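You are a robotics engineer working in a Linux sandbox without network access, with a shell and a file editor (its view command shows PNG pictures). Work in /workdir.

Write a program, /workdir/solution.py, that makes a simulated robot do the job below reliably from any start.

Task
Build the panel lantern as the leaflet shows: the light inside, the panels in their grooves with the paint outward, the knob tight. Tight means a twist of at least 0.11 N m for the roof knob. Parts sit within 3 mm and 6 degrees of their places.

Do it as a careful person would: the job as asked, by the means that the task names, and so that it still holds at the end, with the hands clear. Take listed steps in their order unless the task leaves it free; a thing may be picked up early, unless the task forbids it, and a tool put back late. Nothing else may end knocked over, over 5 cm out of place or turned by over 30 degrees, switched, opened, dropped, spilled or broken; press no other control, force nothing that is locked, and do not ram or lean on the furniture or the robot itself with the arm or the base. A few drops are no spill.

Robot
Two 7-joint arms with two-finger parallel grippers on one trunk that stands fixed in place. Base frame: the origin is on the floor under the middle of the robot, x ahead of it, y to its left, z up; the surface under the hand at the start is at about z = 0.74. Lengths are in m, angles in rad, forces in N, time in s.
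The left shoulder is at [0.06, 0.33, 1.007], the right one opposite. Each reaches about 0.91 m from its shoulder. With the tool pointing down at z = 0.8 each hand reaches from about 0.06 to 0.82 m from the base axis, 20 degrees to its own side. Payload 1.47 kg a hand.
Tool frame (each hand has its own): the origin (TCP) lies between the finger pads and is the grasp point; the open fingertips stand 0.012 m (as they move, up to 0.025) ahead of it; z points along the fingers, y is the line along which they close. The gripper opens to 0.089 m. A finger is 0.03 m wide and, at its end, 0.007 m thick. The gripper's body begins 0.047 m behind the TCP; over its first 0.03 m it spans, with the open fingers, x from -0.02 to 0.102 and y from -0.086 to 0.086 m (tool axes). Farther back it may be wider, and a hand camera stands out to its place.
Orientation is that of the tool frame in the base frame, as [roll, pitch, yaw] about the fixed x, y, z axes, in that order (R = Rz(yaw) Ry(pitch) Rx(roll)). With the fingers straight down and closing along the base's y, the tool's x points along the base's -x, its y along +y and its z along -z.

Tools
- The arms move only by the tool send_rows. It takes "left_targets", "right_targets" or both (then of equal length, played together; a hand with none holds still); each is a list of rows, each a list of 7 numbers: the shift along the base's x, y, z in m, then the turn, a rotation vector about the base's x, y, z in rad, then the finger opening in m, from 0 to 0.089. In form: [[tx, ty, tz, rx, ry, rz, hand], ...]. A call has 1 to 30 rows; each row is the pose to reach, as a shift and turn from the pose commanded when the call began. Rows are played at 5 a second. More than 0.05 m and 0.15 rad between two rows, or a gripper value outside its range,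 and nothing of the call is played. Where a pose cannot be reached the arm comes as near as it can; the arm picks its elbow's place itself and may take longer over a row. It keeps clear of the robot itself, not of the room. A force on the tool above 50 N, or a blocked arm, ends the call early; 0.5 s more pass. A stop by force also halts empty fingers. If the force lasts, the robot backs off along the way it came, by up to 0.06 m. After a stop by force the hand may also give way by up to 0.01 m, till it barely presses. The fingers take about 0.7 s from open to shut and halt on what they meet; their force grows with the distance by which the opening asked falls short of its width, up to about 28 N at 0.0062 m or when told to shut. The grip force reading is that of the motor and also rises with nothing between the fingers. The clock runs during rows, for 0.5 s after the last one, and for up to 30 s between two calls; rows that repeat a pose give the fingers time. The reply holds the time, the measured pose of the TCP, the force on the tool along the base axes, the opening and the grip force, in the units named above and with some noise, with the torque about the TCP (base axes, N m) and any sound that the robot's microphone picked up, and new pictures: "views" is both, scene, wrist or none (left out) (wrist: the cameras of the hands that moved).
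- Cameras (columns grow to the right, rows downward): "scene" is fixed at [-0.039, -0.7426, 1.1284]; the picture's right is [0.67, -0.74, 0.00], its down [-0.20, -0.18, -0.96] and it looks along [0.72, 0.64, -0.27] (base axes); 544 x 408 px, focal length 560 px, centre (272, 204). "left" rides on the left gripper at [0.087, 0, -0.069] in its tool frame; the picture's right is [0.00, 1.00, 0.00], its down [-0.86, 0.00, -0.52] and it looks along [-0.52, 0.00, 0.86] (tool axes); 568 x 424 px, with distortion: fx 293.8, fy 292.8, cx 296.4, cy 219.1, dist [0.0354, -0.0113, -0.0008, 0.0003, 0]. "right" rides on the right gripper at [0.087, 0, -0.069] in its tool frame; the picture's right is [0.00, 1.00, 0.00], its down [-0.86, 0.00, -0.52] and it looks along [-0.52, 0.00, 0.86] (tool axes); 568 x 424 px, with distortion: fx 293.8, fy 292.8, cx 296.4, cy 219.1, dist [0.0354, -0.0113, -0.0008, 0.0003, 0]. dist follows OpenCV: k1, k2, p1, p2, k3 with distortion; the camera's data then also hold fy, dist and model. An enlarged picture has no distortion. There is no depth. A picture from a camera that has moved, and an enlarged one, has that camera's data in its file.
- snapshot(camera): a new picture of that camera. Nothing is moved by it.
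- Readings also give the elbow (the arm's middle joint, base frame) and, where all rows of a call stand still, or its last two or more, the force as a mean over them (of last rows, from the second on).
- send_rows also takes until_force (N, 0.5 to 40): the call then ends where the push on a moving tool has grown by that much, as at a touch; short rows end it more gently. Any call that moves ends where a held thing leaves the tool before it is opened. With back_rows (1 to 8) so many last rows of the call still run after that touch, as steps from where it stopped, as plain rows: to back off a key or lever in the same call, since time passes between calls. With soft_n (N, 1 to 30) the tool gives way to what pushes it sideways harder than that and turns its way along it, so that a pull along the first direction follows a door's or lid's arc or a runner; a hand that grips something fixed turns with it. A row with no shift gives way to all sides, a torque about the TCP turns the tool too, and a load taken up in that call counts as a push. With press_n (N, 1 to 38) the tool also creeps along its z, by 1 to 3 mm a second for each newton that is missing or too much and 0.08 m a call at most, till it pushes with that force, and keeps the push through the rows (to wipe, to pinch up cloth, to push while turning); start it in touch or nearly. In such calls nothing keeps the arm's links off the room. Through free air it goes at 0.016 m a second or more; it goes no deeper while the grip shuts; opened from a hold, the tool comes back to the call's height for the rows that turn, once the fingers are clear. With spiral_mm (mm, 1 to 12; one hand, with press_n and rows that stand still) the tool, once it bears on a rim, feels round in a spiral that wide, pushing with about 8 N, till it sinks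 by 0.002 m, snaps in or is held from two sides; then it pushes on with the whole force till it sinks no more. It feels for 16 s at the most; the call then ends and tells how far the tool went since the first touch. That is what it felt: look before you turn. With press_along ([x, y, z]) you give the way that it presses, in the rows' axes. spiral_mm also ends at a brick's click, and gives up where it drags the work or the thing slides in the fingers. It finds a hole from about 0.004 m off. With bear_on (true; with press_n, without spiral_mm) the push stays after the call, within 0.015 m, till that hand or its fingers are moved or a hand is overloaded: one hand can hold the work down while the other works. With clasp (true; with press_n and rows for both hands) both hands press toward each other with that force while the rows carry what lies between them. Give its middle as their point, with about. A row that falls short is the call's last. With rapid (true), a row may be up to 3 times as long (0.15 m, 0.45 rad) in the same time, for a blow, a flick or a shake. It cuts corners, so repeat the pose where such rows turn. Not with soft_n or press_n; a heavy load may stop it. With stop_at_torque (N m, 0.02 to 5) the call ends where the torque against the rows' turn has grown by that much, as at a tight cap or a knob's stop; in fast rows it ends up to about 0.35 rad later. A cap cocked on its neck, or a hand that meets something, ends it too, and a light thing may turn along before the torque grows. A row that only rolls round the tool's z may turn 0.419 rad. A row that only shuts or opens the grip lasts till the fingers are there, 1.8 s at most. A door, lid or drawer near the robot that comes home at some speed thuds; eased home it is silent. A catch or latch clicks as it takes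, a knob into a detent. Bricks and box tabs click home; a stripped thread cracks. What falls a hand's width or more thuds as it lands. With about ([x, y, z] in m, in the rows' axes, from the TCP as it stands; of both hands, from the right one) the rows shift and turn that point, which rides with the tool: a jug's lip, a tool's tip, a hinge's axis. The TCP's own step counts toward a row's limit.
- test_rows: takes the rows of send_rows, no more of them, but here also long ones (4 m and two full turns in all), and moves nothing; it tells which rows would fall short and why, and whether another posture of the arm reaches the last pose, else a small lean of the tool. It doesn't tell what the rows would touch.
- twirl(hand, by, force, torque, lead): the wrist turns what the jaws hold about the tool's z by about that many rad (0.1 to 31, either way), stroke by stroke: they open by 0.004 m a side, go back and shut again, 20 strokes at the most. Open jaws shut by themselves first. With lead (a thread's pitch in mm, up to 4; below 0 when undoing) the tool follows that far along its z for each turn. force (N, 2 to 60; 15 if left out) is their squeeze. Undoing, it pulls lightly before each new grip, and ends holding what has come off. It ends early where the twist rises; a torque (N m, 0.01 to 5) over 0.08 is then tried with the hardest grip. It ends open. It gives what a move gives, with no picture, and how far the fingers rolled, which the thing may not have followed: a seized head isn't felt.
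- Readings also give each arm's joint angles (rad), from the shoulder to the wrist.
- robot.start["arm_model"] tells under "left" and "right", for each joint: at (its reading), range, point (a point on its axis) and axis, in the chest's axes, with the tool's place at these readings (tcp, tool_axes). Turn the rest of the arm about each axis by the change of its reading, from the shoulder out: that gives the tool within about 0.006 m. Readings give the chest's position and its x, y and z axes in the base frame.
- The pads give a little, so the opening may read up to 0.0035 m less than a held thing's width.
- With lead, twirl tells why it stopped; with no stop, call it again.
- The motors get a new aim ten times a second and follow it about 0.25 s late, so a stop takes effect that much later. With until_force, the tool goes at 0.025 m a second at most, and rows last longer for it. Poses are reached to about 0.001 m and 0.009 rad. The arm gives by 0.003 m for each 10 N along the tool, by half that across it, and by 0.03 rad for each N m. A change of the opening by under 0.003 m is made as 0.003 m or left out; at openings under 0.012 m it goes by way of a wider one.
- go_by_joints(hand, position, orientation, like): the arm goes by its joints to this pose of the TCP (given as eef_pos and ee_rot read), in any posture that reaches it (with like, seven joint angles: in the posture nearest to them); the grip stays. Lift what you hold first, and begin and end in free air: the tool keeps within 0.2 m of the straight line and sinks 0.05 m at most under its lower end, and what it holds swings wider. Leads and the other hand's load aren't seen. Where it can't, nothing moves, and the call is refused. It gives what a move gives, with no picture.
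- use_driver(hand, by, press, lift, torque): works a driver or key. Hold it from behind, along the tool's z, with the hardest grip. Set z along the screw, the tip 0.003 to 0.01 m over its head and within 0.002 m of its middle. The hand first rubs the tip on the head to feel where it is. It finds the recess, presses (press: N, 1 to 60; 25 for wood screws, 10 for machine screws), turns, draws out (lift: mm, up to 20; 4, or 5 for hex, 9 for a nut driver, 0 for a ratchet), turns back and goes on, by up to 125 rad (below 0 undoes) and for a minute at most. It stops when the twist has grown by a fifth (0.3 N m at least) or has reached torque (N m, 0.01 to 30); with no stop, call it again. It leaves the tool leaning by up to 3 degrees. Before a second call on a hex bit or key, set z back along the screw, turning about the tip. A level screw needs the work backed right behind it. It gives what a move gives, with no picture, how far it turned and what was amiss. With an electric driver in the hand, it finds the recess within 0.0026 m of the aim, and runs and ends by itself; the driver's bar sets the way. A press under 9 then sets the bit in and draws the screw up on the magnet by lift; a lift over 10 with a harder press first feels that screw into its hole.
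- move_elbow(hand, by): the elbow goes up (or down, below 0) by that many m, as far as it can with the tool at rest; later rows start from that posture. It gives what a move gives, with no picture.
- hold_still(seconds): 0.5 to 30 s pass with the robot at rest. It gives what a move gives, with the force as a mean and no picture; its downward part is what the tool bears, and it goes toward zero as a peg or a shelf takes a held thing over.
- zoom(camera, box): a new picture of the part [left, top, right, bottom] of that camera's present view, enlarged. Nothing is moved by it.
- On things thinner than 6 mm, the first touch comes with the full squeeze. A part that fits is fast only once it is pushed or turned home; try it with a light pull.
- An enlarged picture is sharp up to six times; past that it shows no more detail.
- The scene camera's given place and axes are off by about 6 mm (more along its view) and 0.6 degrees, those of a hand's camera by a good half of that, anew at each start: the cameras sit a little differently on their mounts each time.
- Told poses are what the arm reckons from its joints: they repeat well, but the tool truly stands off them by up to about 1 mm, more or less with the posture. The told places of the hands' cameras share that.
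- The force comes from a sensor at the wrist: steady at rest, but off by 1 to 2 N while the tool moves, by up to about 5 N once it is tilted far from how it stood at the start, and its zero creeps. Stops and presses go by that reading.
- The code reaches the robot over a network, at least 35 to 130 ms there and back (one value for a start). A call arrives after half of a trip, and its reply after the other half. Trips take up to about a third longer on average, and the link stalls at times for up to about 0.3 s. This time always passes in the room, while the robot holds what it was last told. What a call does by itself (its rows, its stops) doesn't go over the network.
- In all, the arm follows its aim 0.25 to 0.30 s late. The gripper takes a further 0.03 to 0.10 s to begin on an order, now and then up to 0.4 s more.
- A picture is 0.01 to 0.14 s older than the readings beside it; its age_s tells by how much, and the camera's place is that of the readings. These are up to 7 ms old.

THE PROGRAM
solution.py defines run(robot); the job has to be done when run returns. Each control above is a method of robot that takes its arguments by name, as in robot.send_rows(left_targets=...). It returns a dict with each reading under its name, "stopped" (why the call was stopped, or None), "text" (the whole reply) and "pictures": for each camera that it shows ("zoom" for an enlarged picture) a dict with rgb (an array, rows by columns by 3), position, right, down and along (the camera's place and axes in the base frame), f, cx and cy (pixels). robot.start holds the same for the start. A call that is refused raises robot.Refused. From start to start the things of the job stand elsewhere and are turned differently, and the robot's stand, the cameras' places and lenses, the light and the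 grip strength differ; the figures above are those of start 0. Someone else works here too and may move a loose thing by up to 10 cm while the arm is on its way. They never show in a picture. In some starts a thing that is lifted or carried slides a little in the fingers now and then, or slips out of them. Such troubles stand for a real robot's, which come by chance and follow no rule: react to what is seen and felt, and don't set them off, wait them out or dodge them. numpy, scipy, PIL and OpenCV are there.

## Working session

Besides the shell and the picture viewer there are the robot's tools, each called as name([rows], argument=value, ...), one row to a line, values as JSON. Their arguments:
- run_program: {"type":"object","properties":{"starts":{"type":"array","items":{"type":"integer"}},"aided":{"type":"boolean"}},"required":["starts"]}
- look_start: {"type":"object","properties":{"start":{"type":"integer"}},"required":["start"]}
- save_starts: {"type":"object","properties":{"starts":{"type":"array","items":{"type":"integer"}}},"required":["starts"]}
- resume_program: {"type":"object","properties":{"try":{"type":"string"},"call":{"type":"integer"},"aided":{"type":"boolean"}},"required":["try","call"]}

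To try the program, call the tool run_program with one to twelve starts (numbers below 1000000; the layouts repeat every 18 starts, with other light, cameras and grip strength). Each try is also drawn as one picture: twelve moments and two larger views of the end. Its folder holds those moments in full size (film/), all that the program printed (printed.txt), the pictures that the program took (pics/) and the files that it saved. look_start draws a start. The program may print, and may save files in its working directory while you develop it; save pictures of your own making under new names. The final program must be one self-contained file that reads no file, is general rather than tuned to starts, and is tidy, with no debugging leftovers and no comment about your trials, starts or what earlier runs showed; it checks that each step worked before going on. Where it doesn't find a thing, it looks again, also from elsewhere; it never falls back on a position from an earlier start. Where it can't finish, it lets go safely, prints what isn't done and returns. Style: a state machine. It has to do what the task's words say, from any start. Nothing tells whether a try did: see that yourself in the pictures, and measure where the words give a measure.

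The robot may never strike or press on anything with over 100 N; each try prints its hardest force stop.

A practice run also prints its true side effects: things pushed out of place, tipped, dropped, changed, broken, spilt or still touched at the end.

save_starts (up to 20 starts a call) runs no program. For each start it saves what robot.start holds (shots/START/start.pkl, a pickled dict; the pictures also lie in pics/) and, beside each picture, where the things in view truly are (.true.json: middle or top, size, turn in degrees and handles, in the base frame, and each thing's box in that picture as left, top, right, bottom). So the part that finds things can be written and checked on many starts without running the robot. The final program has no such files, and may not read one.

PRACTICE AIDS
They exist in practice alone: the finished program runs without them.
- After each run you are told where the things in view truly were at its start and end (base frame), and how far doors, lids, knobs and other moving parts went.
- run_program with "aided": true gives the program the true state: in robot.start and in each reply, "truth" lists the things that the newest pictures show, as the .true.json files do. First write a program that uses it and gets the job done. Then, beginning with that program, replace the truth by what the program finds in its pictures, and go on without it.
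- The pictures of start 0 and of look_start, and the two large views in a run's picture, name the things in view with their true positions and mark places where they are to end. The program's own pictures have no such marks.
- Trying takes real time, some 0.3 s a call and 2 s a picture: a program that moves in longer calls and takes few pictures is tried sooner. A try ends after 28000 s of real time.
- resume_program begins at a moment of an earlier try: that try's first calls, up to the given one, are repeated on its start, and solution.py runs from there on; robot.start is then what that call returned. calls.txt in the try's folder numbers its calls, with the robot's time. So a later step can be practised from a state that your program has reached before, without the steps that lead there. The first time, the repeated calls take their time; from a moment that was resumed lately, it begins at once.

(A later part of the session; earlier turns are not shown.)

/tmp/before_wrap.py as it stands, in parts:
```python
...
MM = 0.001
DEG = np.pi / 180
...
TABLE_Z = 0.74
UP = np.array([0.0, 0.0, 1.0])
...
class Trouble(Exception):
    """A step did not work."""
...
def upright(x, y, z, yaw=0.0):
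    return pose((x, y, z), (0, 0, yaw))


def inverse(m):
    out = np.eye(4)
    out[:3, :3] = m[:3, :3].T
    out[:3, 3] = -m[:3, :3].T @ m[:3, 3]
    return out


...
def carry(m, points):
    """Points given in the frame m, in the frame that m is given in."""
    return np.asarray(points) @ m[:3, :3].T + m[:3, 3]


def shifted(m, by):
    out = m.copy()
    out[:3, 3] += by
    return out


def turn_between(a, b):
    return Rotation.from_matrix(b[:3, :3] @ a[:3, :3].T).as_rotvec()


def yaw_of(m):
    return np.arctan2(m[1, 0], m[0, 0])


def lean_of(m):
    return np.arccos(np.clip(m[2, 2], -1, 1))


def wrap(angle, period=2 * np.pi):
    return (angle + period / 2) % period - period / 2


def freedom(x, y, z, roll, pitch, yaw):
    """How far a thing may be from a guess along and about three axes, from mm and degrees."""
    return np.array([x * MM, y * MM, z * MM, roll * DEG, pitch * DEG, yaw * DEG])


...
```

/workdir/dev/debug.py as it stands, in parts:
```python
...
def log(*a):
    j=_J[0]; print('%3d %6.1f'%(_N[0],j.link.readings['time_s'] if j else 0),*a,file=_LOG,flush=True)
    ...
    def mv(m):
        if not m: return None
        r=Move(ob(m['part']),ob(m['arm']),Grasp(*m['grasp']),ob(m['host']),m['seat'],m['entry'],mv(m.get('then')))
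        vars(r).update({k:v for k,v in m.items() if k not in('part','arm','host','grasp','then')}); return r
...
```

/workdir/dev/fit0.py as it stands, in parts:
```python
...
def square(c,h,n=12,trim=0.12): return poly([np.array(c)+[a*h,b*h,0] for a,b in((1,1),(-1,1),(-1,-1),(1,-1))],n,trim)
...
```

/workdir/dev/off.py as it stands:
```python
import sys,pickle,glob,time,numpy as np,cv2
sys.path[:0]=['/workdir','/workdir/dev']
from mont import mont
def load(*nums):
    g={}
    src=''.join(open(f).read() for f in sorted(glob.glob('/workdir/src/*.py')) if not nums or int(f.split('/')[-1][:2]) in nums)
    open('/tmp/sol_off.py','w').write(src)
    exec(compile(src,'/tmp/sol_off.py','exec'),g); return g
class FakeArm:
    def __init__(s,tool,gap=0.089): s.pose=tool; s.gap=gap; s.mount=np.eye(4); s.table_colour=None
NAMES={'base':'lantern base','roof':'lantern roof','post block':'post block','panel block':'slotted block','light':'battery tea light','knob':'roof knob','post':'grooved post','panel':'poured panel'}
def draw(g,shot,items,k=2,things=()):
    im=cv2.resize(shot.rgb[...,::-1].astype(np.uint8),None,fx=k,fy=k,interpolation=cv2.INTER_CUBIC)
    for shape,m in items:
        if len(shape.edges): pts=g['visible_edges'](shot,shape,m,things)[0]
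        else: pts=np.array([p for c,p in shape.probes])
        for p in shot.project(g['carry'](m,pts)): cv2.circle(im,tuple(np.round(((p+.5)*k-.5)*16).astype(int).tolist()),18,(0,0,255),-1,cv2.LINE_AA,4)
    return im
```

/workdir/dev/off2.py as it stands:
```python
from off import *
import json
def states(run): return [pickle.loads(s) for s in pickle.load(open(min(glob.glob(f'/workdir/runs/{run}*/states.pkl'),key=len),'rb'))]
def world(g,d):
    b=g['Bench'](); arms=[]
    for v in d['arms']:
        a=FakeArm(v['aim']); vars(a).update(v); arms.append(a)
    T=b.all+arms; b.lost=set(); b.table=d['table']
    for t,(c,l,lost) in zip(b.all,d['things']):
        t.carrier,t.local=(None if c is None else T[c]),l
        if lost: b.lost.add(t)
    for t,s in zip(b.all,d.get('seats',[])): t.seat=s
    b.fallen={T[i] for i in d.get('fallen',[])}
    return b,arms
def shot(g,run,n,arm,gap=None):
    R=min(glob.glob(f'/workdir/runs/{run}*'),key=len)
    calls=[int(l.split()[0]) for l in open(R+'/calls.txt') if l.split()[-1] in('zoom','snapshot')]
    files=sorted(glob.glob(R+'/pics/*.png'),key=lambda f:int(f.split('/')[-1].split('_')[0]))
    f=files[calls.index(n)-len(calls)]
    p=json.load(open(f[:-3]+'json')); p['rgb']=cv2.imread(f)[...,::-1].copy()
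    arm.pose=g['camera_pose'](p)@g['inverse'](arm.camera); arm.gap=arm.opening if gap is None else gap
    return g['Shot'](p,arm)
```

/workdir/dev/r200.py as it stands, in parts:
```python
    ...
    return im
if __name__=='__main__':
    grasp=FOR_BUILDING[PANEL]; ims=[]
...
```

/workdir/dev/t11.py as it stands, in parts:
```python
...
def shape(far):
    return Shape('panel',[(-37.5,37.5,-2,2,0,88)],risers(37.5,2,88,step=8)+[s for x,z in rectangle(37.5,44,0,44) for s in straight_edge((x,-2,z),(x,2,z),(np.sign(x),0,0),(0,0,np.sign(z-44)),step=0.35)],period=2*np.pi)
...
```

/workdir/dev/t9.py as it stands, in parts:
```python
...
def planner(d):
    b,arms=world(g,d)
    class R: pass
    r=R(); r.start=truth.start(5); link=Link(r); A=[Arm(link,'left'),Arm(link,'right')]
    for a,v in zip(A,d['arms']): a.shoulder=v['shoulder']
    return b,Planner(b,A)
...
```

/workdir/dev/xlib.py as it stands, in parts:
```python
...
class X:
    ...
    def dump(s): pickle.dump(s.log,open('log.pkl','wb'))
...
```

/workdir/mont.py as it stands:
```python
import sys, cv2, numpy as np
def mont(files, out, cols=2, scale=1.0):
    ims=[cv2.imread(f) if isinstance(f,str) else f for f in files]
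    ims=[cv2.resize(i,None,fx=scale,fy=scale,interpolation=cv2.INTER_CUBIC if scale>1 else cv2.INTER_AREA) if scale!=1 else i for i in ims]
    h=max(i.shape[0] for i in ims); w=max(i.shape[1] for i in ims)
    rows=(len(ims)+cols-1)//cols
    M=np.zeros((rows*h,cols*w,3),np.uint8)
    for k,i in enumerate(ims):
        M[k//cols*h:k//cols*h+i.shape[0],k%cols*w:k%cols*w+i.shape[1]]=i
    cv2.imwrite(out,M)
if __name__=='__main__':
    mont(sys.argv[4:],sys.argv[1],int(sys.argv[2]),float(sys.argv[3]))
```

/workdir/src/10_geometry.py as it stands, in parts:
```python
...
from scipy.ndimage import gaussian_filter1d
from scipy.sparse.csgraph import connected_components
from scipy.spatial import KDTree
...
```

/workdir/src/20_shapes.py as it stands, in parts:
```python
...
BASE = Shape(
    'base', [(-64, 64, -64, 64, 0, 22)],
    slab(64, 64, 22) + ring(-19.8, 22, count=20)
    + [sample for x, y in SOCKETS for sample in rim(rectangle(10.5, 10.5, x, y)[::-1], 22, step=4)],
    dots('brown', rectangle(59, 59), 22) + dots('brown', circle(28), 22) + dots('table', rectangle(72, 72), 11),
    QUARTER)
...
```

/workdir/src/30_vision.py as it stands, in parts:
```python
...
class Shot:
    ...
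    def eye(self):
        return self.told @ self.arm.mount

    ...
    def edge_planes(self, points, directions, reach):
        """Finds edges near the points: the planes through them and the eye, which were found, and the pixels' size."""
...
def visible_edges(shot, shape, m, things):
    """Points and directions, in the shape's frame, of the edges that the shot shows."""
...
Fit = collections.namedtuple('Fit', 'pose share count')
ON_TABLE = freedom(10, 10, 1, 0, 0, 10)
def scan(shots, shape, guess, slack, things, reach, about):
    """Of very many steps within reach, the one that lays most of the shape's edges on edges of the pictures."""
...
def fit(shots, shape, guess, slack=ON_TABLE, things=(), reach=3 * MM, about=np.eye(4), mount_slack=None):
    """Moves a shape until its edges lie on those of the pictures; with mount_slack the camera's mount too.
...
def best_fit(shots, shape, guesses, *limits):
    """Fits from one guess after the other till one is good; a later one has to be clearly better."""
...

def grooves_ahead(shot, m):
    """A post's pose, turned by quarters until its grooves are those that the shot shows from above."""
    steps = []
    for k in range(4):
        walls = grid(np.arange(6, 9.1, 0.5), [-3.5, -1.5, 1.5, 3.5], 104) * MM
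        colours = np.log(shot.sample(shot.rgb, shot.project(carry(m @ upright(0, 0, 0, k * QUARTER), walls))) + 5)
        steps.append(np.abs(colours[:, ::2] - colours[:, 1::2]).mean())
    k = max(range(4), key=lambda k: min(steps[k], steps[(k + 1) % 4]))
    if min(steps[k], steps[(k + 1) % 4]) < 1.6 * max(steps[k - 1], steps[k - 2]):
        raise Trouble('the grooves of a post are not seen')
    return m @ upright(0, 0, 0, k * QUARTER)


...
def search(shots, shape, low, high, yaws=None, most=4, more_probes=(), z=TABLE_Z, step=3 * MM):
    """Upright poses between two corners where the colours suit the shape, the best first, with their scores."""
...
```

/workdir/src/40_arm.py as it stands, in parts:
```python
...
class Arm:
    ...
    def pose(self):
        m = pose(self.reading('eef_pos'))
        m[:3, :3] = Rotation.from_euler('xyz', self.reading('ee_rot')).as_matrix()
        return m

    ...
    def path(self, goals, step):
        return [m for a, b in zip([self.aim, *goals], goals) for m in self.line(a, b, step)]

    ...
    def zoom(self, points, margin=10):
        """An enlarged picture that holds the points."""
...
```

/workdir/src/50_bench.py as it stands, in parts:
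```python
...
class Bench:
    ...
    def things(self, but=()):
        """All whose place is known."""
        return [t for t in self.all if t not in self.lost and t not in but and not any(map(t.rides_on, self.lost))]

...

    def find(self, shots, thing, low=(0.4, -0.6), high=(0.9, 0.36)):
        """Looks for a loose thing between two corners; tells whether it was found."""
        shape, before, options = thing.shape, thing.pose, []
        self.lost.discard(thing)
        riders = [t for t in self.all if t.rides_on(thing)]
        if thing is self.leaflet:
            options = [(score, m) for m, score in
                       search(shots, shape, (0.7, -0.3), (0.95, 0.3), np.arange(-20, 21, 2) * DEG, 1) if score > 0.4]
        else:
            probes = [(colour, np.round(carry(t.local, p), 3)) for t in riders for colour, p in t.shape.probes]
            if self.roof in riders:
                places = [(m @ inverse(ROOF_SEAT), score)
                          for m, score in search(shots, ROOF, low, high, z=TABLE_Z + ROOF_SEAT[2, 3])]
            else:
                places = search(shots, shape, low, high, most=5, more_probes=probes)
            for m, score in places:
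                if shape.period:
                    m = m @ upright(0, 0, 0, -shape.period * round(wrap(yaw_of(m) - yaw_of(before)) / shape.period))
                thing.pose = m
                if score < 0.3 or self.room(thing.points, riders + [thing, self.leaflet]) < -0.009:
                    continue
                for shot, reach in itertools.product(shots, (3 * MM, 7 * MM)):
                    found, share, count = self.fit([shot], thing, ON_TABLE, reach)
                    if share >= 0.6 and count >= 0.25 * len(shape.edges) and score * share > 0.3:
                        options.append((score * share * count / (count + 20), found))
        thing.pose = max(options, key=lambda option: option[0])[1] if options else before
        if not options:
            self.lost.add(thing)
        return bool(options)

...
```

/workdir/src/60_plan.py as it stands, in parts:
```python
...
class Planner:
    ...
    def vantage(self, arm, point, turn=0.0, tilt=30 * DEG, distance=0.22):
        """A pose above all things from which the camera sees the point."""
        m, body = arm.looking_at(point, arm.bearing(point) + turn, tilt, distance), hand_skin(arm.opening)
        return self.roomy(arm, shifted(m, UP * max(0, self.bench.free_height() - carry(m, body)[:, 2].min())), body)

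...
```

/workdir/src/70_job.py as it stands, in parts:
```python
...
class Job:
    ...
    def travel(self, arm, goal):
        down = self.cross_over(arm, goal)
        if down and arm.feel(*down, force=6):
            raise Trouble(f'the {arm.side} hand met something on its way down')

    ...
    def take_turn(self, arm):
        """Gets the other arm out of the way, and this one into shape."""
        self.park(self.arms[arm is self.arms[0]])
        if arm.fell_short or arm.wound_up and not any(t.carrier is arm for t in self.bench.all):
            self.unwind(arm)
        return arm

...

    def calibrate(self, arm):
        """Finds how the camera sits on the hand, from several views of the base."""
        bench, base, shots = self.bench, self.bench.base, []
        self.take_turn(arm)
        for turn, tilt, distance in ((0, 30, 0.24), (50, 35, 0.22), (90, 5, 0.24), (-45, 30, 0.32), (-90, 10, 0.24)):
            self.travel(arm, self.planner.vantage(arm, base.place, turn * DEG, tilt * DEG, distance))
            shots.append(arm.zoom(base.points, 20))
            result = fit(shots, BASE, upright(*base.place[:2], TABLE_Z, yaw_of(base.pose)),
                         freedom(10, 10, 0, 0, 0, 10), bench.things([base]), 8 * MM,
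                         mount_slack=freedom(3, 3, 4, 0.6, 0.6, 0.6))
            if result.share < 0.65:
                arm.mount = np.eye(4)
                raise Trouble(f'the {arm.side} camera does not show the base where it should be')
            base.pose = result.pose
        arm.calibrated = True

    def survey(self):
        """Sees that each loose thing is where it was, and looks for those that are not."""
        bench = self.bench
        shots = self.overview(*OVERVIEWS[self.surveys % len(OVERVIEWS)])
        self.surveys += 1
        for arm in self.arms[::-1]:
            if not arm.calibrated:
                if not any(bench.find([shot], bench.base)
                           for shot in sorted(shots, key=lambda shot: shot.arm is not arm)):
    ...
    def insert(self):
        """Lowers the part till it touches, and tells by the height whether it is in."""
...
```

View /tmp/m1.png

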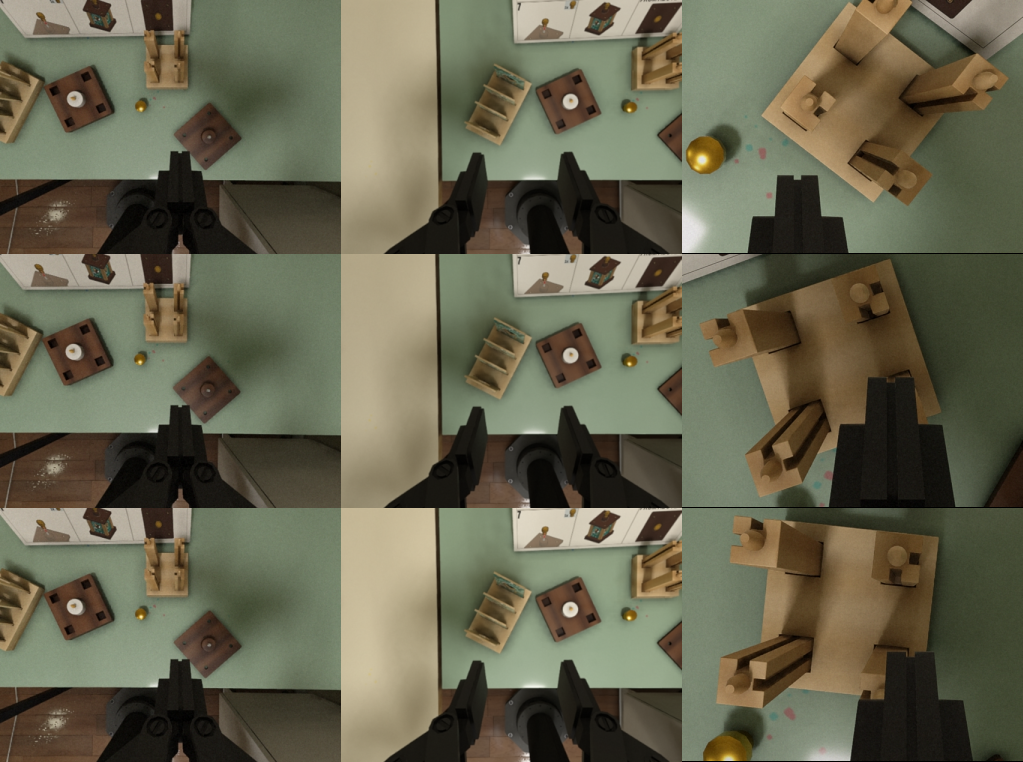

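```bash
cd /workdir; python3 mont.py /tmp/m2.png 3 0.7 runs/046_start241/ov_{020,022,024,026,028,006}.jpg; ls shots | tr '\n' ' '; ls dev; cat dev/truth.py
```

```text
0 1 10 11 12 13 14 15 16 17 2 200 3 4 5 6 7 8 9 debug.py
drop.py
e1.py
e10.py
e11.py
e12.py
e13.py
e14.py
e15.py
e16.py
e17.py
e18.py
e19.py
e2.py
e23.py
e24.py
e3.py
e4.py
e5.py
e6.py
e7.py
e8.py
e9.py
ed.py
fit0.py
h0.py
h1.py
h2.py
h3.py
off.py
off2.py
one.py
r200.py
r200b.py
r200c.py
r200d.py
rect.py
t1.py
t10.py
t11.py
t12.py
t13.py
t14.py
t15.py
t16.py
t17.py
t18.py
t19.py
t2.py
t3.py
t4.py
t5.py
t6.py
t7.py
t8.py
t9.py
torq.py
truth.py
two.py
want.py
x1.py
x2.py
x3.py
x4.py
x5.py
x6.py
x7.py
x8.py
x9.py
xlib.py
import json,pickle,numpy as np
def load(s):
    th={}
    for c in('scene','left','right'):
        for t in json.load(open(f'/workdir/shots/{s}/pics/000_{c}.true.json'))['things']:
            th[(t['name'],tuple(t['centre']))]=t
    out={}
    for k in sorted(th): out.setdefault(k[0],[]).append(th[k])
    return out
def start(s): return pickle.load(open(f'/workdir/shots/{s}/start.pkl','rb'))
```

View /tmp/m2.png

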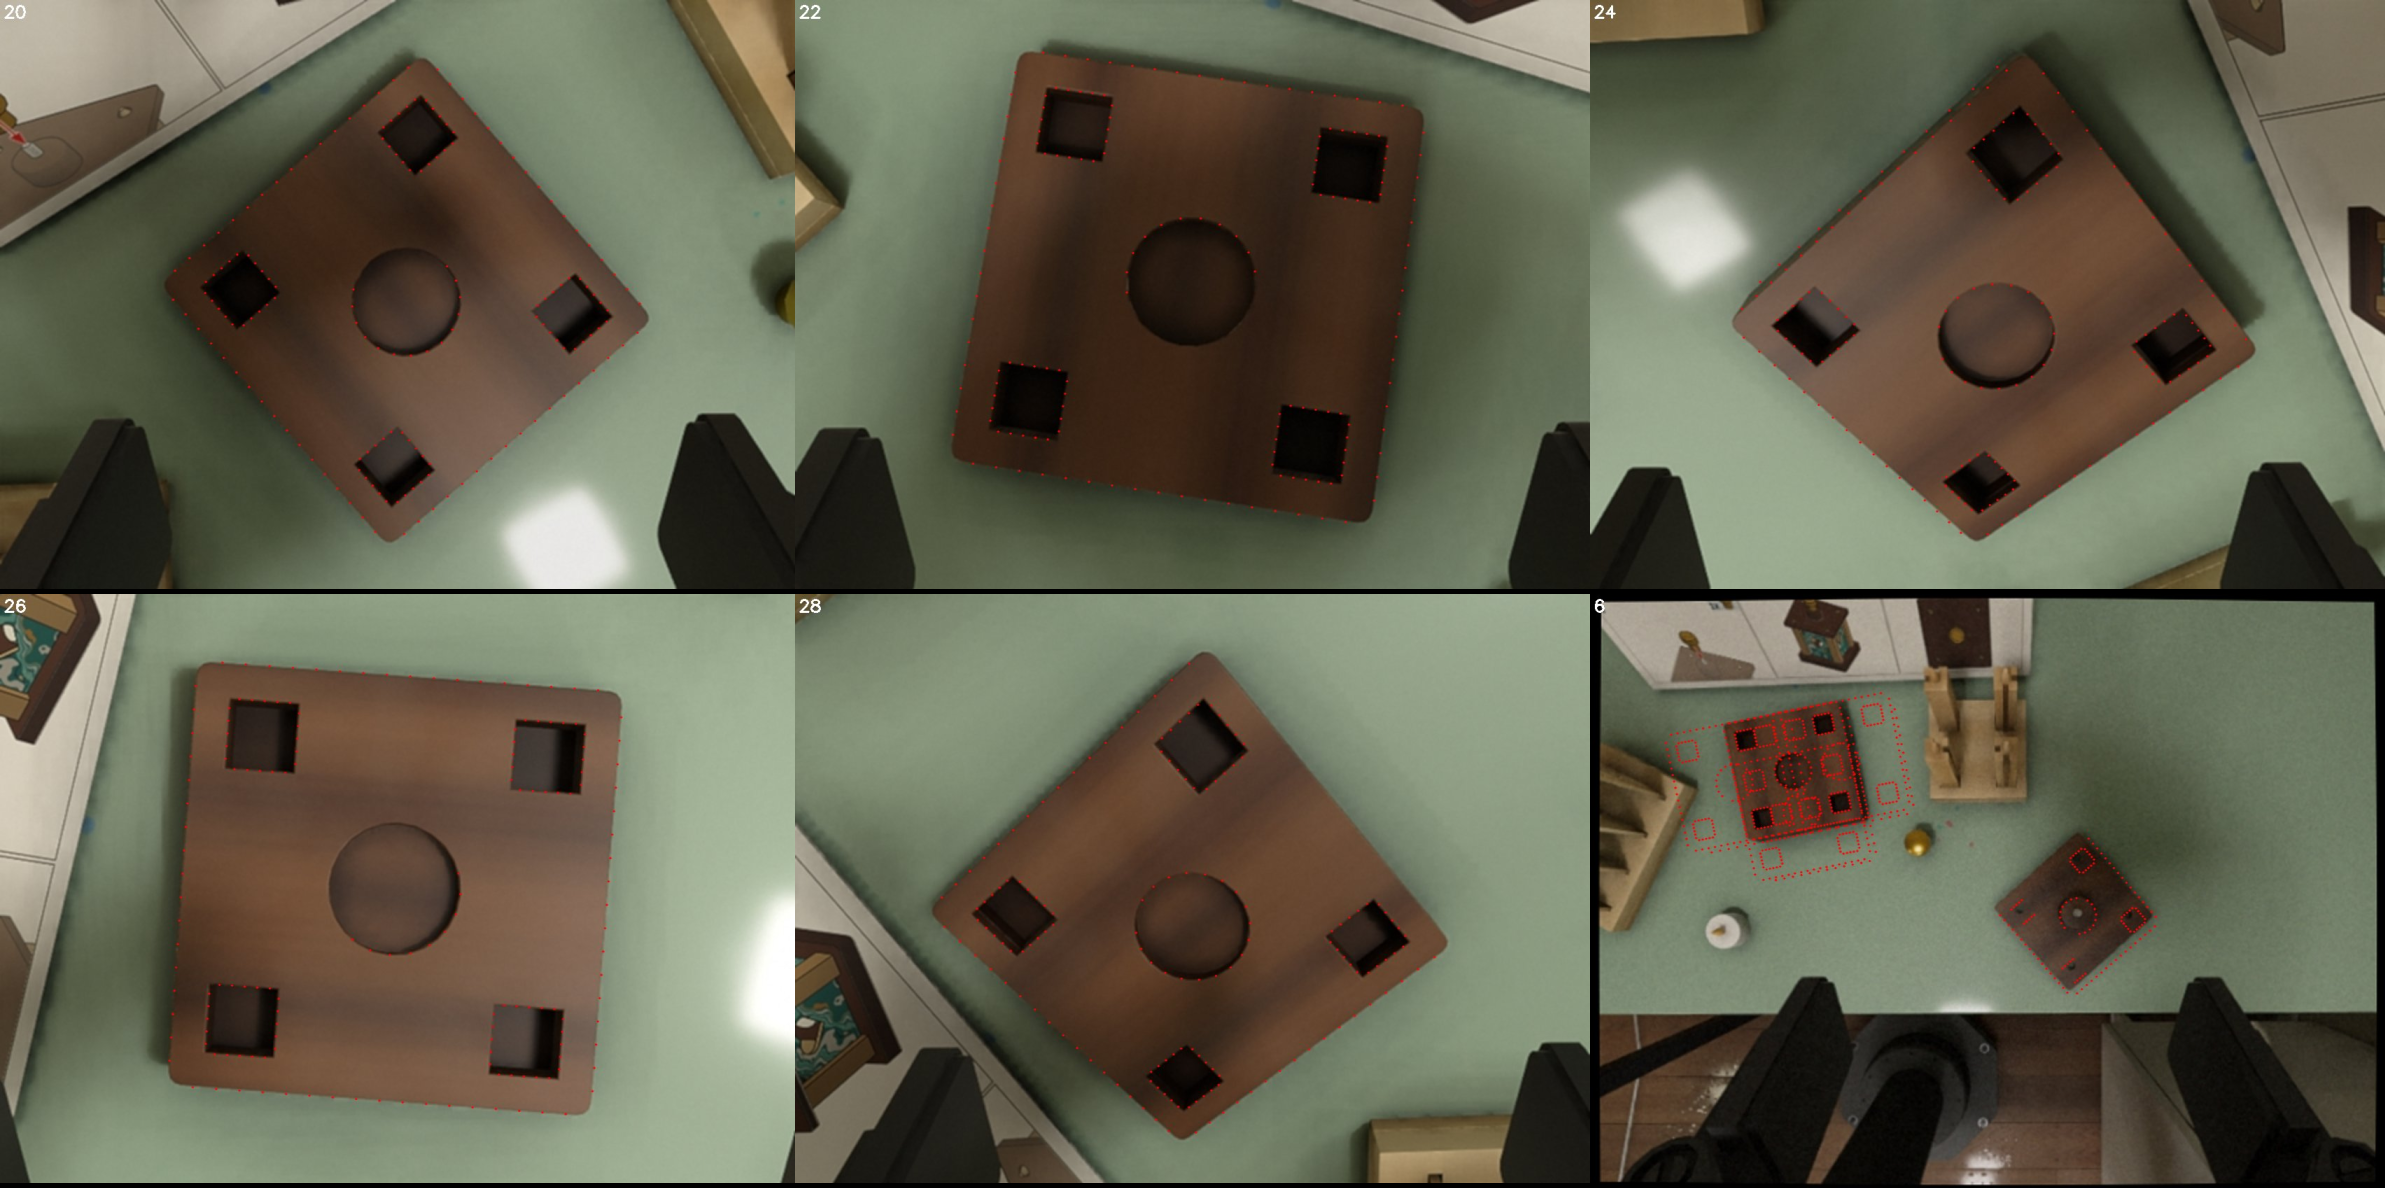

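```bash
cd /workdir; cat dev/debug.py | head -90; ls runs | sed 's/_.*//' | uniq -c | tr '\n' ' '
```

```text
# ================= development only
import pickle, base64, traceback, sys
_LOG=open('log.txt','w'); _J=[None]; _N=[0]; _SH=[0]; _SNAP=[]; _TRUTH=[None]; _FITS=[]
def log(*a):
    j=_J[0]; print('%3d %6.1f'%(_N[0],j.link.readings['time_s'] if j else 0),*a,file=_LOG,flush=True)
def _p(m,ref=None):
    if ref is not None: m=inverse(ref)@m
    return '(%.2f %.2f %.2f | %.2f %.2f %.2f)'%(*(m[:3,3]*1000),*np.degrees(Rotation.from_matrix(m[:3,:3]).as_rotvec()))
_call=Link.call
def call(self,name,**kw):
    r=_call(self,name,**kw); _N[0]+=1
    if r.get('truth'): _TRUTH[0]=r['truth']
    if name not in('zoom','snapshot'):
        side=kw.get('hand') or ('left' if 'left_targets' in kw else 'right')
        a=_J[0].arms[side=='right']; m=a.pose; q=a.reading('joint angles')
        o={k:v for k,v in kw.items() if 'targets' not in k and k not in('position','orientation','like','hand')}
        log('  ',name[:4],side[0],len(kw.get(side+'_targets',[])),' '.join('%s=%s'%(k[:7],v) for k,v in o.items()),'at %.1f %.1f %.1f'%tuple(m[:3,3]*1000),'h/t/r %.1f %.1f %.1f'%tuple(np.degrees(tool_angles(m))),'F',a.reading('contact_force'),'Tz',a.reading('ft_torque')[2],'gap %.1f'%(a.gap*1000),'q3 %.1f q5 %.1f q6 %.1f/%.1f q7 %.1f/%.1f'%(q[2],q[4],q[5],a.posture(m)[2],q[6],a.posture(m)[1]),('STOP '+r['stopped'][11:70]) if r['stopped'] else '')
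        if name=='twirl' or 'press_n' in kw or 'stop_at_torque' in kw: log('     ',' ; '.join(l for l in r['text'].split('\n') if not l.startswith(('left_','right_','chest','time_s')))[:400])
        for k,v in r.items():
            if 'sound' in k and v: log('   SOUND',v)
    return r
Link.call=call
_shot=Shot.__init__
def shot_init(self,picture,arm):
    _shot(self,picture,arm); self.n=_N[0]; self.marks={}
    _flush(); _FITS.append(self)
Shot.__init__=shot_init
def _flush():
    for s in _FITS[-3:]:
        if not s.marks or getattr(s,'drawn',None)==list(map(id,s.marks.values())): continue
        k=2; im=cv2.resize(s.rgb[...,::-1].astype(np.uint8),None,fx=k,fy=k,interpolation=cv2.INTER_CUBIC)
        for px in s.marks.values():
            for p in px: cv2.circle(im,tuple(np.round(((p+.5)*k-.5)*16).astype(int).tolist()),16,(0,0,255),-1,cv2.LINE_AA,4)
        cv2.putText(im,str(s.n),(5,25),0,.8,(255,255,255),2)
        cv2.imwrite('ov_%03d.jpg'%s.n,im,[1,85]); s.drawn=list(map(id,s.marks.values()))
    del _FITS[:-3]
_NAMES={'base':'lantern base','roof':'lantern roof','post block':'post block','panel block':'slotted block','light':'battery tea light','knob':'roof knob','post':'grooved post','panel':'poured panel'}
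def _vs(shape,m):
    T=_TRUTH[0]
    if not T: return ''
    if isinstance(T,dict): T=T.get('things',sum((v if isinstance(v,list) else v.get('things',[]) for v in T.values() if isinstance(v,(list,dict))),[]))
    c=carry(m,(0,0,0.0145 if shape is KNOB else shape.height/2)); T=[t for t in T if t['name']==_NAMES.get(shape.name)]
    if not T: return 'T?'
    t=min(T,key=lambda t:length(t['centre']-c))
    return 'T %.1f %.1f %.1f y%.0f t%s'%(*((t['centre']-c)*1000),np.degrees(wrap(t['yaw']*DEG-yaw_of(m),shape.period or 1e-6)),t['tilt'])
_QUIET=[0]; _bf=best_fit
def best_fit(shots,shape,guesses,*a):
    guesses=list(guesses); _QUIET[0]=1
    try: r=_bf(shots,shape,guesses,*a)
    finally: _QUIET[0]=0
    if sys._getframe(2).f_code.co_name!='find' or r.share>0.6: log('    fit',shape.name,[s.n for s in shots],'share %.2f n %d'%(r.share,r.count),'d',_p(r.pose,guesses[0]),'at %.1f %.1f %.1f'%tuple(r.pose[:3,3]*1000),_vs(shape,r.pose))
    return r
_loc=Bench.locate
def locate(self,part,shots,cloud,hunches):
    merit,m=_loc(self,part,shots,cloud,hunches)
    log('    LOCATE',part.shape.name,'merit %.2f cloud %d'%(merit,len(cloud)),*(('mid %.0f %.0f %.0f lean %.0f'%(*(carry(m,part.shape.middle)*1000),lean_of(m)/DEG),_vs(part.shape,m)) if m is not None else ())); return merit,m
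Bench.locate=locate
_fit=fit
def fit(shots,shape,guess,slack=ON_TABLE,things=(),*a,**kw):
    r=_fit(shots,shape,guess,slack,things,*a,**kw)
    if not _QUIET[0] and sys._getframe(1).f_code.co_name!='judge': log('    fit',shape.name,[s.n for s in shots],'share %.2f n %d'%(r.share,r.count),'d',_p(r.pose,guess),'at %.1f %.1f %.1f'%tuple(r.pose[:3,3]*1000),('mount '+_p(shots[0].arm.mount)) if 'mount_slack' in kw else '',_vs(shape,r.pose))
    for s in shots:
        key=(shape.name,tuple(np.round(r.pose[:2,3]/0.03)))
        if r.share>=getattr(s,'best',{}).get(key,0):
            s.best={**getattr(s,'best',{}),key:r.share}
            s.marks[key]=s.project(carry(r.pose,visible_edges(s,shape,r.pose,things)[0]))
    return r
def _dump(j):
    T=j.bench.all+j.arms; ix=lambda t:None if t is None else T.index(t); m=j.move
    mv=lambda m:m and dict(vars(m),part=ix(m.part),arm=ix(m.arm),host=ix(m.host),grasp=tuple(m.grasp),then=mv(m.then))
    return dict(call=_N[0],state=j.state.name,things=[(ix(t.carrier),t.local.copy(),t in j.bench.lost) for t in j.bench.all],seats=[t.seat for t in j.bench.all],fallen=[ix(t) for t in j.bench.fallen],table=j.bench.table,
        arms=[{k:v for k,v in vars(a).items() if k!='link'} for a in j.arms],
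        origins=[t.origin for t in j.bench.all],move=mv(m))
def _restore(robot,d):
    class R: start=dict(robot.start,**{'arm_model':{s:dict(point=[[0,0,0]]) for s in('left','right')},'pictures':{s:dict(f=1,cx=0,cy=0,rgb=np.zeros((2,2,3)),position=[0,0,0],right=[1,0,0],down=[0,1,0],along=[0,0,1]) for s in('left','right')}})
    j=Job(R); j.link.robot=robot; T=j.bench.all+j.arms; ob=lambda i:None if i is None else T[i]
    j.bench.lost=set(); j.bench.table=d['table']; j.state=State[d['state']]
    for t,(c,l,lost) in zip(j.bench.all,d['things']):
        t.carrier,t.local=ob(c),l
        if lost: j.bench.lost.add(t)
    for t,s in zip(j.bench.all,d['seats']): t.seat=s
    j.bench.fallen={T[i] for i in d.get('fallen',[])}
    for a,v in zip(j.arms,d['arms']):
        vars(a).update(v)
        if length((a.aim-a.pose)[:3,3])>0.003: print('aim differs',a.side,a.aim[:3,3],a.pose[:3,3]); a.aim=a.pose
    def mv(m):
        if not m: return None
        r=Move(ob(m['part']),ob(m['arm']),Grasp(*m['grasp']),ob(m['host']),m['seat'],m['entry'],mv(m.get('then')))
      1 002       1 003       1 004       1 005       1 006       1 007       8 008       3 009       1 010       1 011       4 012       4 013       3 014       1 015       1 016       1 017       1 018       1 019       1 020       8 021       6 022       4 023       1 024       1 025       2 026      12 027      12 028       1 029       1 030       1 031      12 032       1 033       1 034       1 035       1 036      12 037       2 038       1 040      12 041       1 042      12 043       1 044      12 045       2 046 
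```

```bash
cd /workdir/dev; cat > c1.py <<'E'
from off2 import *
import re
g=load(); globals().update({k:v for k,v in g.items() if k[0]!='_'})
out=[]
for R in sorted(sum((glob.glob(f'/workdir/runs/{n}_*') for n in('028','032','041','043','046')),[])):
    run=R.split('/')[-1]; S=states(run)
    d=next(s for s in S if s['state']!='SURVEY' and all(a['calibrated'] for a in s['arms'])); b,arms=world(g,d)
    L=[l for l in open(R+'/log.txt') if 'mount' in l and re.search(r'\[\d+, \d+, \d+, \d+, \d+\]',l)]
    if len(L)!=2: print(run,len(L)); continue
    for l,k in zip(L,(1,0)):
        arm=arms[k]; ns=eval(re.search(r'\[.*\]',l).group(0)); at=np.array(re.search(r' at (\S+) (\S+)',l).groups(),float)*MM
        T=re.search(r' T (\S+) (\S+) \S+ y(\S+)',l); 
        if not T: continue
        true=at+np.array(T.groups()[:2],float)*MM; views=[]
        guess=upright(*at,TABLE_Z,yaw_of(b.base.pose))
        for n in ns:
            s=shot(g,run,n,arm,0.089); r=fit([s],BASE,guess,freedom(5,5,5,2,2,5),[],5*MM)
            views.append((s.told,inverse(s.eye)@r.pose,r.share))
        held=[]
        for s in S:
            m=s['move']
            if s['state']=='INSERT' and m and m['arm']==len(b.all)+k and m['host'] is not None:
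                sh=b.all[m['part']].shape; held.append((sh.name,carry(s['things'][m['part']][1],m['grasp'][1][:3,3])))
        out.append(dict(run=run,k=k,mount=arm.mount,camera=arm.camera,views=views,at=at,true=true,yawerr=float(T.group(3)),held=held,guess=guess))
pickle.dump(out,open('/tmp/cal.pkl','wb')); print(len(out),np.percentile([v[2] for o in out for v in o['views']],[0,1,5,50]))
E
time python3 c1.py
```

```text
100 [0.90502793 0.91614525 0.93854749 0.98882682]
real	0m36.869s
user	1m8.145s
sys	0m1.446s
```

```bash
cd /workdir/dev; cat > c2.py <<'E'
from off2 import *
from scipy.optimize import least_squares
g=load(); globals().update({k:v for k,v in g.items() if k[0]!='_'})
D=pickle.load(open('/tmp/cal.pkl','rb'))
def vec(m): return np.r_[m[:3,3],Rotation.from_matrix(m[:3,:3]).as_rotvec()]
def solve(o,noise,prior):
    def res(x):
        M=pose(x[:3],x[3:6]); B=upright(x[6],x[7],TABLE_Z,x[8])
        return np.concatenate([vec(inverse(B)@t@M@c)/noise for t,c,_ in o['views']]+[x[:6]/prior])
    x=least_squares(res,np.r_[np.zeros(6),o['guess'][:2,3],yaw_of(o['guess'])],x_scale=1e-3).x
    return pose(x[:3],x[3:6]),x[6:],res(x)[:-6].reshape(-1,6)*noise
def report(name,sols):
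    e=[];y=[];mv=[];h={}
    for o,(M,B,*_) in zip(D,sols):
        e.append(o['true']-B[:2]); y.append(o['yawerr']+np.degrees(wrap(yaw_of(o['guess'])-B[2])) if o['run']!='x' else 0); mv.append(vec(M)/freedom(1,1,1,1,1,1))
        X=o['camera']@M@inverse(o['mount'])@inverse(o['camera'])
        for n in set(n for n,_ in o['held']): h.setdefault(n,[]).append(np.mean([carry(X,p) for k,p in o['held'] if k==n],0)*1000)
    print(name,'base rms',np.round(np.sqrt(np.mean(np.square(e),0))*1000,2),'mount sd',np.std(mv,0).round(2),'mean',np.mean(mv,0).round(2))
    print('    ',{n:(np.std(v,0).round(2).tolist(),round(np.abs(np.array(v)[:,1]).max(),1)) for n,v in sorted(h.items())})
if __name__=='__main__':
  report('old',[(o['mount'],np.r_[o['at'],yaw_of(o['guess'])]) for o in D])
  for noise,prior in (((.5,.5,.5,.15,.15,.15),(3,3,4,.4,.4,.4)),((.5,.5,.5,.3,.3,.1),(3,3,4,.3,.3,.3)),((.7,.7,.7,.15,.15,.1),(3,3,4,.25,.25,.25))):
    S=[solve(o,freedom(*noise),freedom(*prior)) for o in D]; report(str((noise,prior)),S)
    r=np.array([s[2] for s in S])/freedom(1,1,1,1,1,1); print('   resid sd',r.std(0).round(2).tolist(),'\n   mean',r.mean(0).round(2).tolist())
E
time python3 c2.py
```

```text
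old base rms [0.56 0.65] mount sd [2.44 2.24 3.53 0.29 0.24 0.55] mean [ 0.24  0.92 -0.8   0.11  0.02  0.09]
     {'knob': ([0.55, 0.54, 0.86], np.float64(1.5)), 'light': ([0.5, 0.53, 0.84], np.float64(1.1)), 'panel': ([1.19, 0.45, 2.45], np.float64(1.6)), 'post': ([1.44, 0.53, 3.31], np.float64(1.5)), 'roof': ([0.49, 0.64, 1.08], np.float64(1.5))}
((0.5, 0.5, 0.5, 0.15, 0.15, 0.15), (3, 3, 4, 0.4, 0.4, 0.4)) base rms [0.57 0.63] mount sd [2.26 2.08 3.53 0.23 0.21 0.28] mean [ 0.43  0.64 -0.79  0.04 -0.02 -0.01]
     {'knob': ([0.61, 0.35, 0.87], np.float64(0.9)), 'light': ([0.69, 0.3, 0.83], np.float64(0.8)), 'panel': ([1.21, 0.36, 2.47], np.float64(1.1)), 'post': ([1.46, 0.3, 3.31], np.float64(0.7)), 'roof': ([0.53, 0.39, 1.06], np.float64(0.9))}
   resid sd [[0.16, 0.16, 0.2, 0.08, 0.08, 0.02], [0.17, 0.2, 0.24, 0.11, 0.12, 0.03], [0.18, 0.18, 0.2, 0.09, 0.08, 0.04], [0.15, 0.15, 0.17, 0.09, 0.08, 0.03], [0.15, 0.16, 0.21, 0.1, 0.1, 0.03]] 
   mean [[-0.07, 0.04, 0.12, 0.02, 0.07, -0.0], [-0.03, -0.07, -0.03, 0.04, 0.09, 0.0], [0.06, 0.06, -0.19, 0.07, -0.01, 0.0], [-0.01, 0.02, 0.05, -0.06, 0.19, 0.01], [0.05, -0.05, -0.05, -0.11, -0.07, -0.0]]
((0.5, 0.5, 0.5, 0.3, 0.3, 0.1), (3, 3, 4, 0.3, 0.3, 0.3)) base rms [0.57 0.63] mount sd [2.19 2.03 3.53 0.2  0.18 0.1 ] mean [ 0.39  0.62 -0.79  0.04 -0.02 -0.  ]
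     {'knob': ([0.61, 0.35, 0.86], np.float64(0.8)), 'light': ([0.69, 0.31, 0.83], np.float64(0.9)), 'panel': ([1.2, 0.36, 2.46], np.float64(1.1)), 'post': ([1.45, 0.32, 3.31], np.float64(0.7)), 'roof': ([0.53, 0.4, 1.06], np.float64(0.8))}
   resid sd [[0.16, 0.16, 0.2, 0.09, 0.09, 0.02], [0.17, 0.19, 0.24, 0.11, 0.14, 0.03], [0.17, 0.17, 0.19, 0.1, 0.1, 0.03], [0.14, 0.15, 0.17, 0.11, 0.1, 0.03], [0.15, 0.16, 0.21, 0.1, 0.1, 0.02]] 
   mean [[-0.05, 0.03, 0.12, 0.01, 0.09, -0.0], [-0.04, -0.08, -0.03, 0.01, 0.11, -0.0], [0.06, 0.08, -0.2, 0.08, -0.02, 0.0], [-0.03, 0.03, 0.06, -0.05, 0.21, 0.0], [0.07, -0.06, -0.05, -0.11, -0.06, -0.0]]
((0.7, 0.7, 0.7, 0.15, 0.15, 0.1), (3, 3, 4, 0.25, 0.25, 0.25)) base rms [0.57 0.63] mount sd [2.23 2.06 3.52 0.22 0.2  0.18] mean [ 0.42  0.63 -0.79  0.04 -0.02 -0.  ]
     {'knob': ([0.61, 0.35, 0.86], np.float64(0.8)), 'light': ([0.7, 0.31, 0.83], np.float64(0.9)), 'panel': ([1.21, 0.37, 2.47], np.float64(1.1)), 'post': ([1.46, 0.31, 3.31], np.float64(0.7)), 'roof': ([0.53, 0.4, 1.06], np.float64(0.9))}
   resid sd [[0.16, 0.17, 0.2, 0.08, 0.08, 0.02], [0.17, 0.2, 0.24, 0.11, 0.13, 0.03], [0.18, 0.18, 0.2, 0.09, 0.09, 0.04], [0.15, 0.15, 0.17, 0.1, 0.09, 0.03], [0.16, 0.16, 0.21, 0.1, 0.1, 0.03]] 
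   mean [[-0.06, 0.04, 0.12, 0.02, 0.08, -0.0], [-0.04, -0.07, -0.03, 0.03, 0.1, -0.0], [0.06, 0.07, -0.2, 0.08, -0.01, 0.0], [-0.02, 0.02, 0.05, -0.06, 0.2, 0.01], [0.06, -0.06, -0.05, -0.11, -0.06, -0.0]]
real	0m12.607s
user	0m12.277s
sys	0m0.120s
```

```bash
cd /workdir/dev; cat > c3.py <<'E'
from c2 import *
for noise,prior in (((.25,.25,.25,.12,.12,.04),(3,3,4,.3,.3,.3)),((.25,.25,.25,.15,.15,.05),(3,3,4,.22,.22,.22)),((.25,.25,.25,.08,.08,.05),(3,3,4,.25,.25,.25))):
    S=[solve(o,freedom(*noise),freedom(*prior)) for o in D]; report(str((noise,prior)),S)
r=np.array([s[2] for s in S])/freedom(1,1,1,1,1,1)
for i in np.argsort(-np.abs(r[:,:,:3]).max((1,2)))[:5]: print(D[i]['run'],D[i]['k'],np.abs(r[i]).max(0).round(2),(vec(S[i][0])/freedom(1,1,1,1,1,1)).round(2))
E
time python3 c3.py; grep -n "mount" ../src/*.py debug.py | cut -c1-170
```

```text
((0.25, 0.25, 0.25, 0.12, 0.12, 0.04), (3, 3, 4, 0.3, 0.3, 0.3)) base rms [0.57 0.63] mount sd [2.26 2.09 3.54 0.23 0.21 0.27] mean [ 0.42  0.66 -0.79  0.05 -0.02 -0.01]
     {'knob': ([0.6, 0.34, 0.87], np.float64(0.8)), 'light': ([0.68, 0.29, 0.84], np.float64(0.7)), 'panel': ([1.21, 0.35, 2.47], np.float64(1.0)), 'post': ([1.46, 0.3, 3.31], np.float64(0.7)), 'roof': ([0.52, 0.38, 1.06], np.float64(0.8))}
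((0.25, 0.25, 0.25, 0.15, 0.15, 0.05), (3, 3, 4, 0.22, 0.22, 0.22)) base rms [0.57 0.63] mount sd [2.25 2.09 3.54 0.22 0.2  0.16] mean [ 0.41  0.65 -0.79  0.05 -0.02 -0.  ]
     {'knob': ([0.61, 0.34, 0.86], np.float64(0.8)), 'light': ([0.68, 0.3, 0.84], np.float64(0.8)), 'panel': ([1.21, 0.35, 2.46], np.float64(1.0)), 'post': ([1.45, 0.3, 3.31], np.float64(0.7)), 'roof': ([0.52, 0.38, 1.06], np.float64(0.8))}
((0.25, 0.25, 0.25, 0.08, 0.08, 0.05), (3, 3, 4, 0.25, 0.25, 0.25)) base rms [0.57 0.63] mount sd [2.29 2.1  3.54 0.23 0.21 0.31] mean [ 0.43  0.65 -0.79  0.05 -0.02 -0.01]
     {'knob': ([0.61, 0.34, 0.87], np.float64(0.9)), 'light': ([0.69, 0.3, 0.84], np.float64(0.8)), 'panel': ([1.22, 0.35, 2.47], np.float64(1.0)), 'post': ([1.46, 0.3, 3.31], np.float64(0.7)), 'roof': ([0.53, 0.38, 1.06], np.float64(0.9))}
046_start241 0 [0.67 0.68 0.91 0.19 0.18 0.19] [-1.47  1.27 -4.61  0.15 -0.32  0.72]
041_start221 0 [0.61 0.47 0.81 0.23 0.38 0.1 ] [ 3.97  1.33 -3.38  0.01 -0.22  0.31]
032_start116 0 [0.45 0.29 0.71 0.25 0.3  0.07] [-0.99 -4.22 -3.14 -0.05 -0.37  0.49]
032_start115 0 [0.65 0.48 0.7  0.07 0.08 0.06] [ 0.52 -2.63  0.19 -0.02 -0.24 -0.19]
041_start220 0 [0.36 0.32 0.67 0.15 0.24 0.07] [ 2.07  2.96 -2.02  0.14  0.05  0.33]
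../src/30_vision.py:41:        return self.told @ self.arm.mount
../src/30_vision.py:163:def fit(shots, shape, guess, slack=ON_TABLE, things=(), reach=3 * MM, about=np.eye(4), mount_slack=None):
../src/30_vision.py:164:    """Moves a shape until its edges lie on those of the pictures; with mount_slack the camera's mount too.
../src/30_vision.py:169:    slack = np.concatenate([slack, np.zeros(6) if mount_slack is None else mount_slack])
../src/30_vision.py:173:    arm, mount = shots[0].arm, shots[0].arm.mount
../src/30_vision.py:175:    if mount_slack is None:
../src/30_vision.py:203:            if mount_slack is not None:
../src/30_vision.py:204:                arm.mount = mount @ pose(step[6:9], step[9:])
../src/40_arm.py:40:        self.mount = np.eye(4)          # the camera's true pose in its told frame
../src/40_arm.py:212:        local = carry(inverse(self.pose @ self.camera @ self.mount), points)
../src/70_job.py:130:                         mount_slack=freedom(3, 3, 4, 0.6, 0.6, 0.6))
../src/70_job.py:132:                arm.mount = np.eye(4)
debug.py:63:    if not _QUIET[0] and sys._getframe(1).f_code.co_name!='judge': log('    fit',shape.name,[s.n for s in shots],'share %.2f n %d'%(r.share,r.count),'d',_p(r.
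real	0m10.360s
user	0m10.489s
sys	0m0.068s
```

```bash
cd /workdir; cat > dev/e25.py <<'E'
import sys; sys.path.insert(0,'dev'); from ed import *
sub(G,"from scipy.sparse.csgraph","from scipy.optimize import least_squares\nfrom scipy.sparse.csgraph")
cut(V,"def fit(shots, shape, guess","def best_fit(",'''def fit(shots, shape, guess, slack=ON_TABLE, things=(), reach=3 * MM, about=np.eye(4)):
    """Moves a shape until its edges lie on those of the pictures.

    The slack counts along and round the axes of `about`, a pose in the shape's frame.
    The result tells which share of how many edge samples lie on an edge.
    """
    if not shape.period and lean_of(guess) < 0.1:
        slack = slack * (1, 1, slack[3] > 0, 1, 1, 0)

    def changed(by):
        return guess @ about @ pose(*(by * slack).reshape(2, 3)) @ inverse(about)

    change = scan(shots, shape, guess, slack, things, reach, about)
    m = changed(change)
    for reach in np.array([1.2, 1.2, 0.7, 0.7]) * MM:
        found, count = [], 0
        for shot in shots:
            points, directions = visible_edges(shot, shape, m, things)
            count += len(points)
            if len(points):
                planes, ok, pixel = shot.edge_planes(carry(m, points), directions @ m[:3, :3].T, reach)
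                found.append((shot, carry(inverse(about), points[ok]), planes[ok], pixel[ok]))
        if sum(len(points) for _, points, _, _ in found) < 6:
            return Fit(guess, 0.0, count)
        pixel = np.concatenate([f[3] for f in found])
        scale = np.maximum(0.3 * reach, 0.4 * pixel)
        for _ in range(5):
            misses, slopes = [], []
            for shot, points, planes, _ in found:
                to_camera = inverse(shot.eye) @ m @ about
                own = planes @ to_camera[:3, :3]
                misses.append((planes * carry(to_camera, points)).sum(1))
                slopes.append(np.hstack([own, np.cross(points, own)]))
            misses, slopes = np.concatenate(misses), np.concatenate(slopes) * slack
            weighted = slopes.T / (4 * scale ** 2 + 4 * misses ** 2)
            change = change - np.linalg.solve(weighted @ slopes + np.eye(6), weighted @ misses + change)
            m = changed(change)
    close = np.abs(misses) < np.maximum((0.35 if shape.period else 0.6) * MM, 0.9 * pixel)
    return Fit(m, float(close.sum() / count), count)


''')
sub(V,"def grooves_ahead(",'''def reconcile(sightings, m):
    """A camera's mount, and the pose near m of a thing on the table, that suit all sightings of that thing best.

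    A sighting is the camera's told pose and the thing's pose in the camera's own frame.
    """
    noise, play = freedom(0.25, 0.25, 0.25, 0.15, 0.15, 0.05), freedom(3, 3, 4, 0.25, 0.25, 0.25)

    def poses(x):
        return pose(x[:3], x[3:6]), m @ upright(x[6], x[7], 0, x[8])

    def misses(x):
        mount, true = poses(x)
        offs = [inverse(true) @ told @ mount @ seen for told, seen in sightings]
        return np.concatenate([(*off[:3, 3], *turn_between(np.eye(4), off)) / noise for off in offs] + [x[:6] / play])

    best = least_squares(misses, np.zeros(9), x_scale=MM)
    if np.abs(best.fun).max() > 10:
        raise Trouble('the views of a camera do not agree')
    return poses(best.x)


def grooves_ahead(''')
cut(J,"    def calibrate(self, arm):","    def survey(",'''    def calibrate(self, arm):
        """Finds how the camera sits on the hand, from several views of the base."""
        bench, base, sightings = self.bench, self.bench.base, []
        self.take_turn(arm).mount = np.eye(4)
        for turn, tilt, distance in ((0, 30, 0.24), (50, 35, 0.22), (90, 5, 0.24), (-45, 30, 0.32), (-90, 10, 0.24)):
            self.travel(arm, self.planner.vantage(arm, base.place, turn * DEG, tilt * DEG, distance))
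            shot = arm.zoom(base.points, 20)
            sightings.append((shot.told, bench.sight(shot, base)))
            arm.mount, base.pose = reconcile(sightings, base.expected)
        arm.calibrated = True

''')
sub(B,"    def find(self, shots",'''    def sight(self, shot, thing):
        """The pose of a thing in the frame of a camera whose own place is not well known."""
        others = self.things([thing])
        guesses = [shifted(thing.expected, up * MM * UP) for up in (0, 6, -6)]
        rough = best_fit([shot], thing.shape, guesses, freedom(10, 10, 10, 0, 0, 10), others, 8 * MM)
        result = fit([shot], thing.shape, rough.pose, freedom(5, 5, 5, 2, 2, 5), others, 1.5 * MM)
        if result.share < 0.7:
            raise Trouble(f'the {shot.arm.side} camera does not show the {thing.shape.name} where it should be')
        return inverse(shot.eye) @ result.pose

    def find(self, shots''')
E
python3 - <<'E'
import numpy as np
MM=.001;reach=1.2*MM
print([reach] + list(np.geomspace(reach, 0.7 * MM, 2 + int(np.log2(max(reach / MM, 1)) * 1.5))) + [0.7 * MM])
E
python3 dev/e25.py; cd dev; cat > c4.py <<'E'
from off2 import *
import re
g=load(); globals().update({k:v for k,v in g.items() if k[0]!='_'})
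D=pickle.load(open('/tmp/cal.pkl','rb')); dice=np.random.default_rng(1); bad=0; diffs=[]; t0=time.time()
for o in D:
    run=o['run']; S=states(run); d=next(s for s in S if s['state']!='SURVEY' and all(a['calibrated'] for a in s['arms'])); b,arms=world(g,d)
    b.lost=set(b.all)-{b.base}; arm=arms[o['k']]; arm.mount=np.eye(4)
    l=[l for l in open(f'/workdir/runs/{run}/log.txt') if 'mount' in l and re.search(r'\[\d+, \d+, \d+, \d+, \d+\]',l)][1-o['k']]
    b.base.pose=o['guess']@upright(*dice.normal(size=2)*3*MM,0,dice.normal()*DEG); sg=[]
    try:
        for n in eval(re.search(r'\[.*\]',l).group(0)):
            s=shot(g,run,n,arm,0.089); sg.append((s.told,b.sight(s,b.base))); arm.mount,b.base.pose=reconcile(sg,b.base.expected)
    except Trouble as e: print(run,o['k'],n,e); continue
    ref=reconcile([v[:2] for v in o['views']],o['guess'])[0]; diffs.append(np.abs(carry(inverse(ref)@arm.mount,(0,0,.11))-(0,0,.11))*1000)
print(len(diffs),np.mean(diffs,0).round(2),np.max(diffs,0).round(2),time.time()-t0)
E
python3 c4.py
```

```text
[0.0012, np.float64(0.0012), np.float64(0.0007), 0.0007]
100 [0.01 0.01 0.  ] [0.03 0.06 0.01] 69.89165258407593
```

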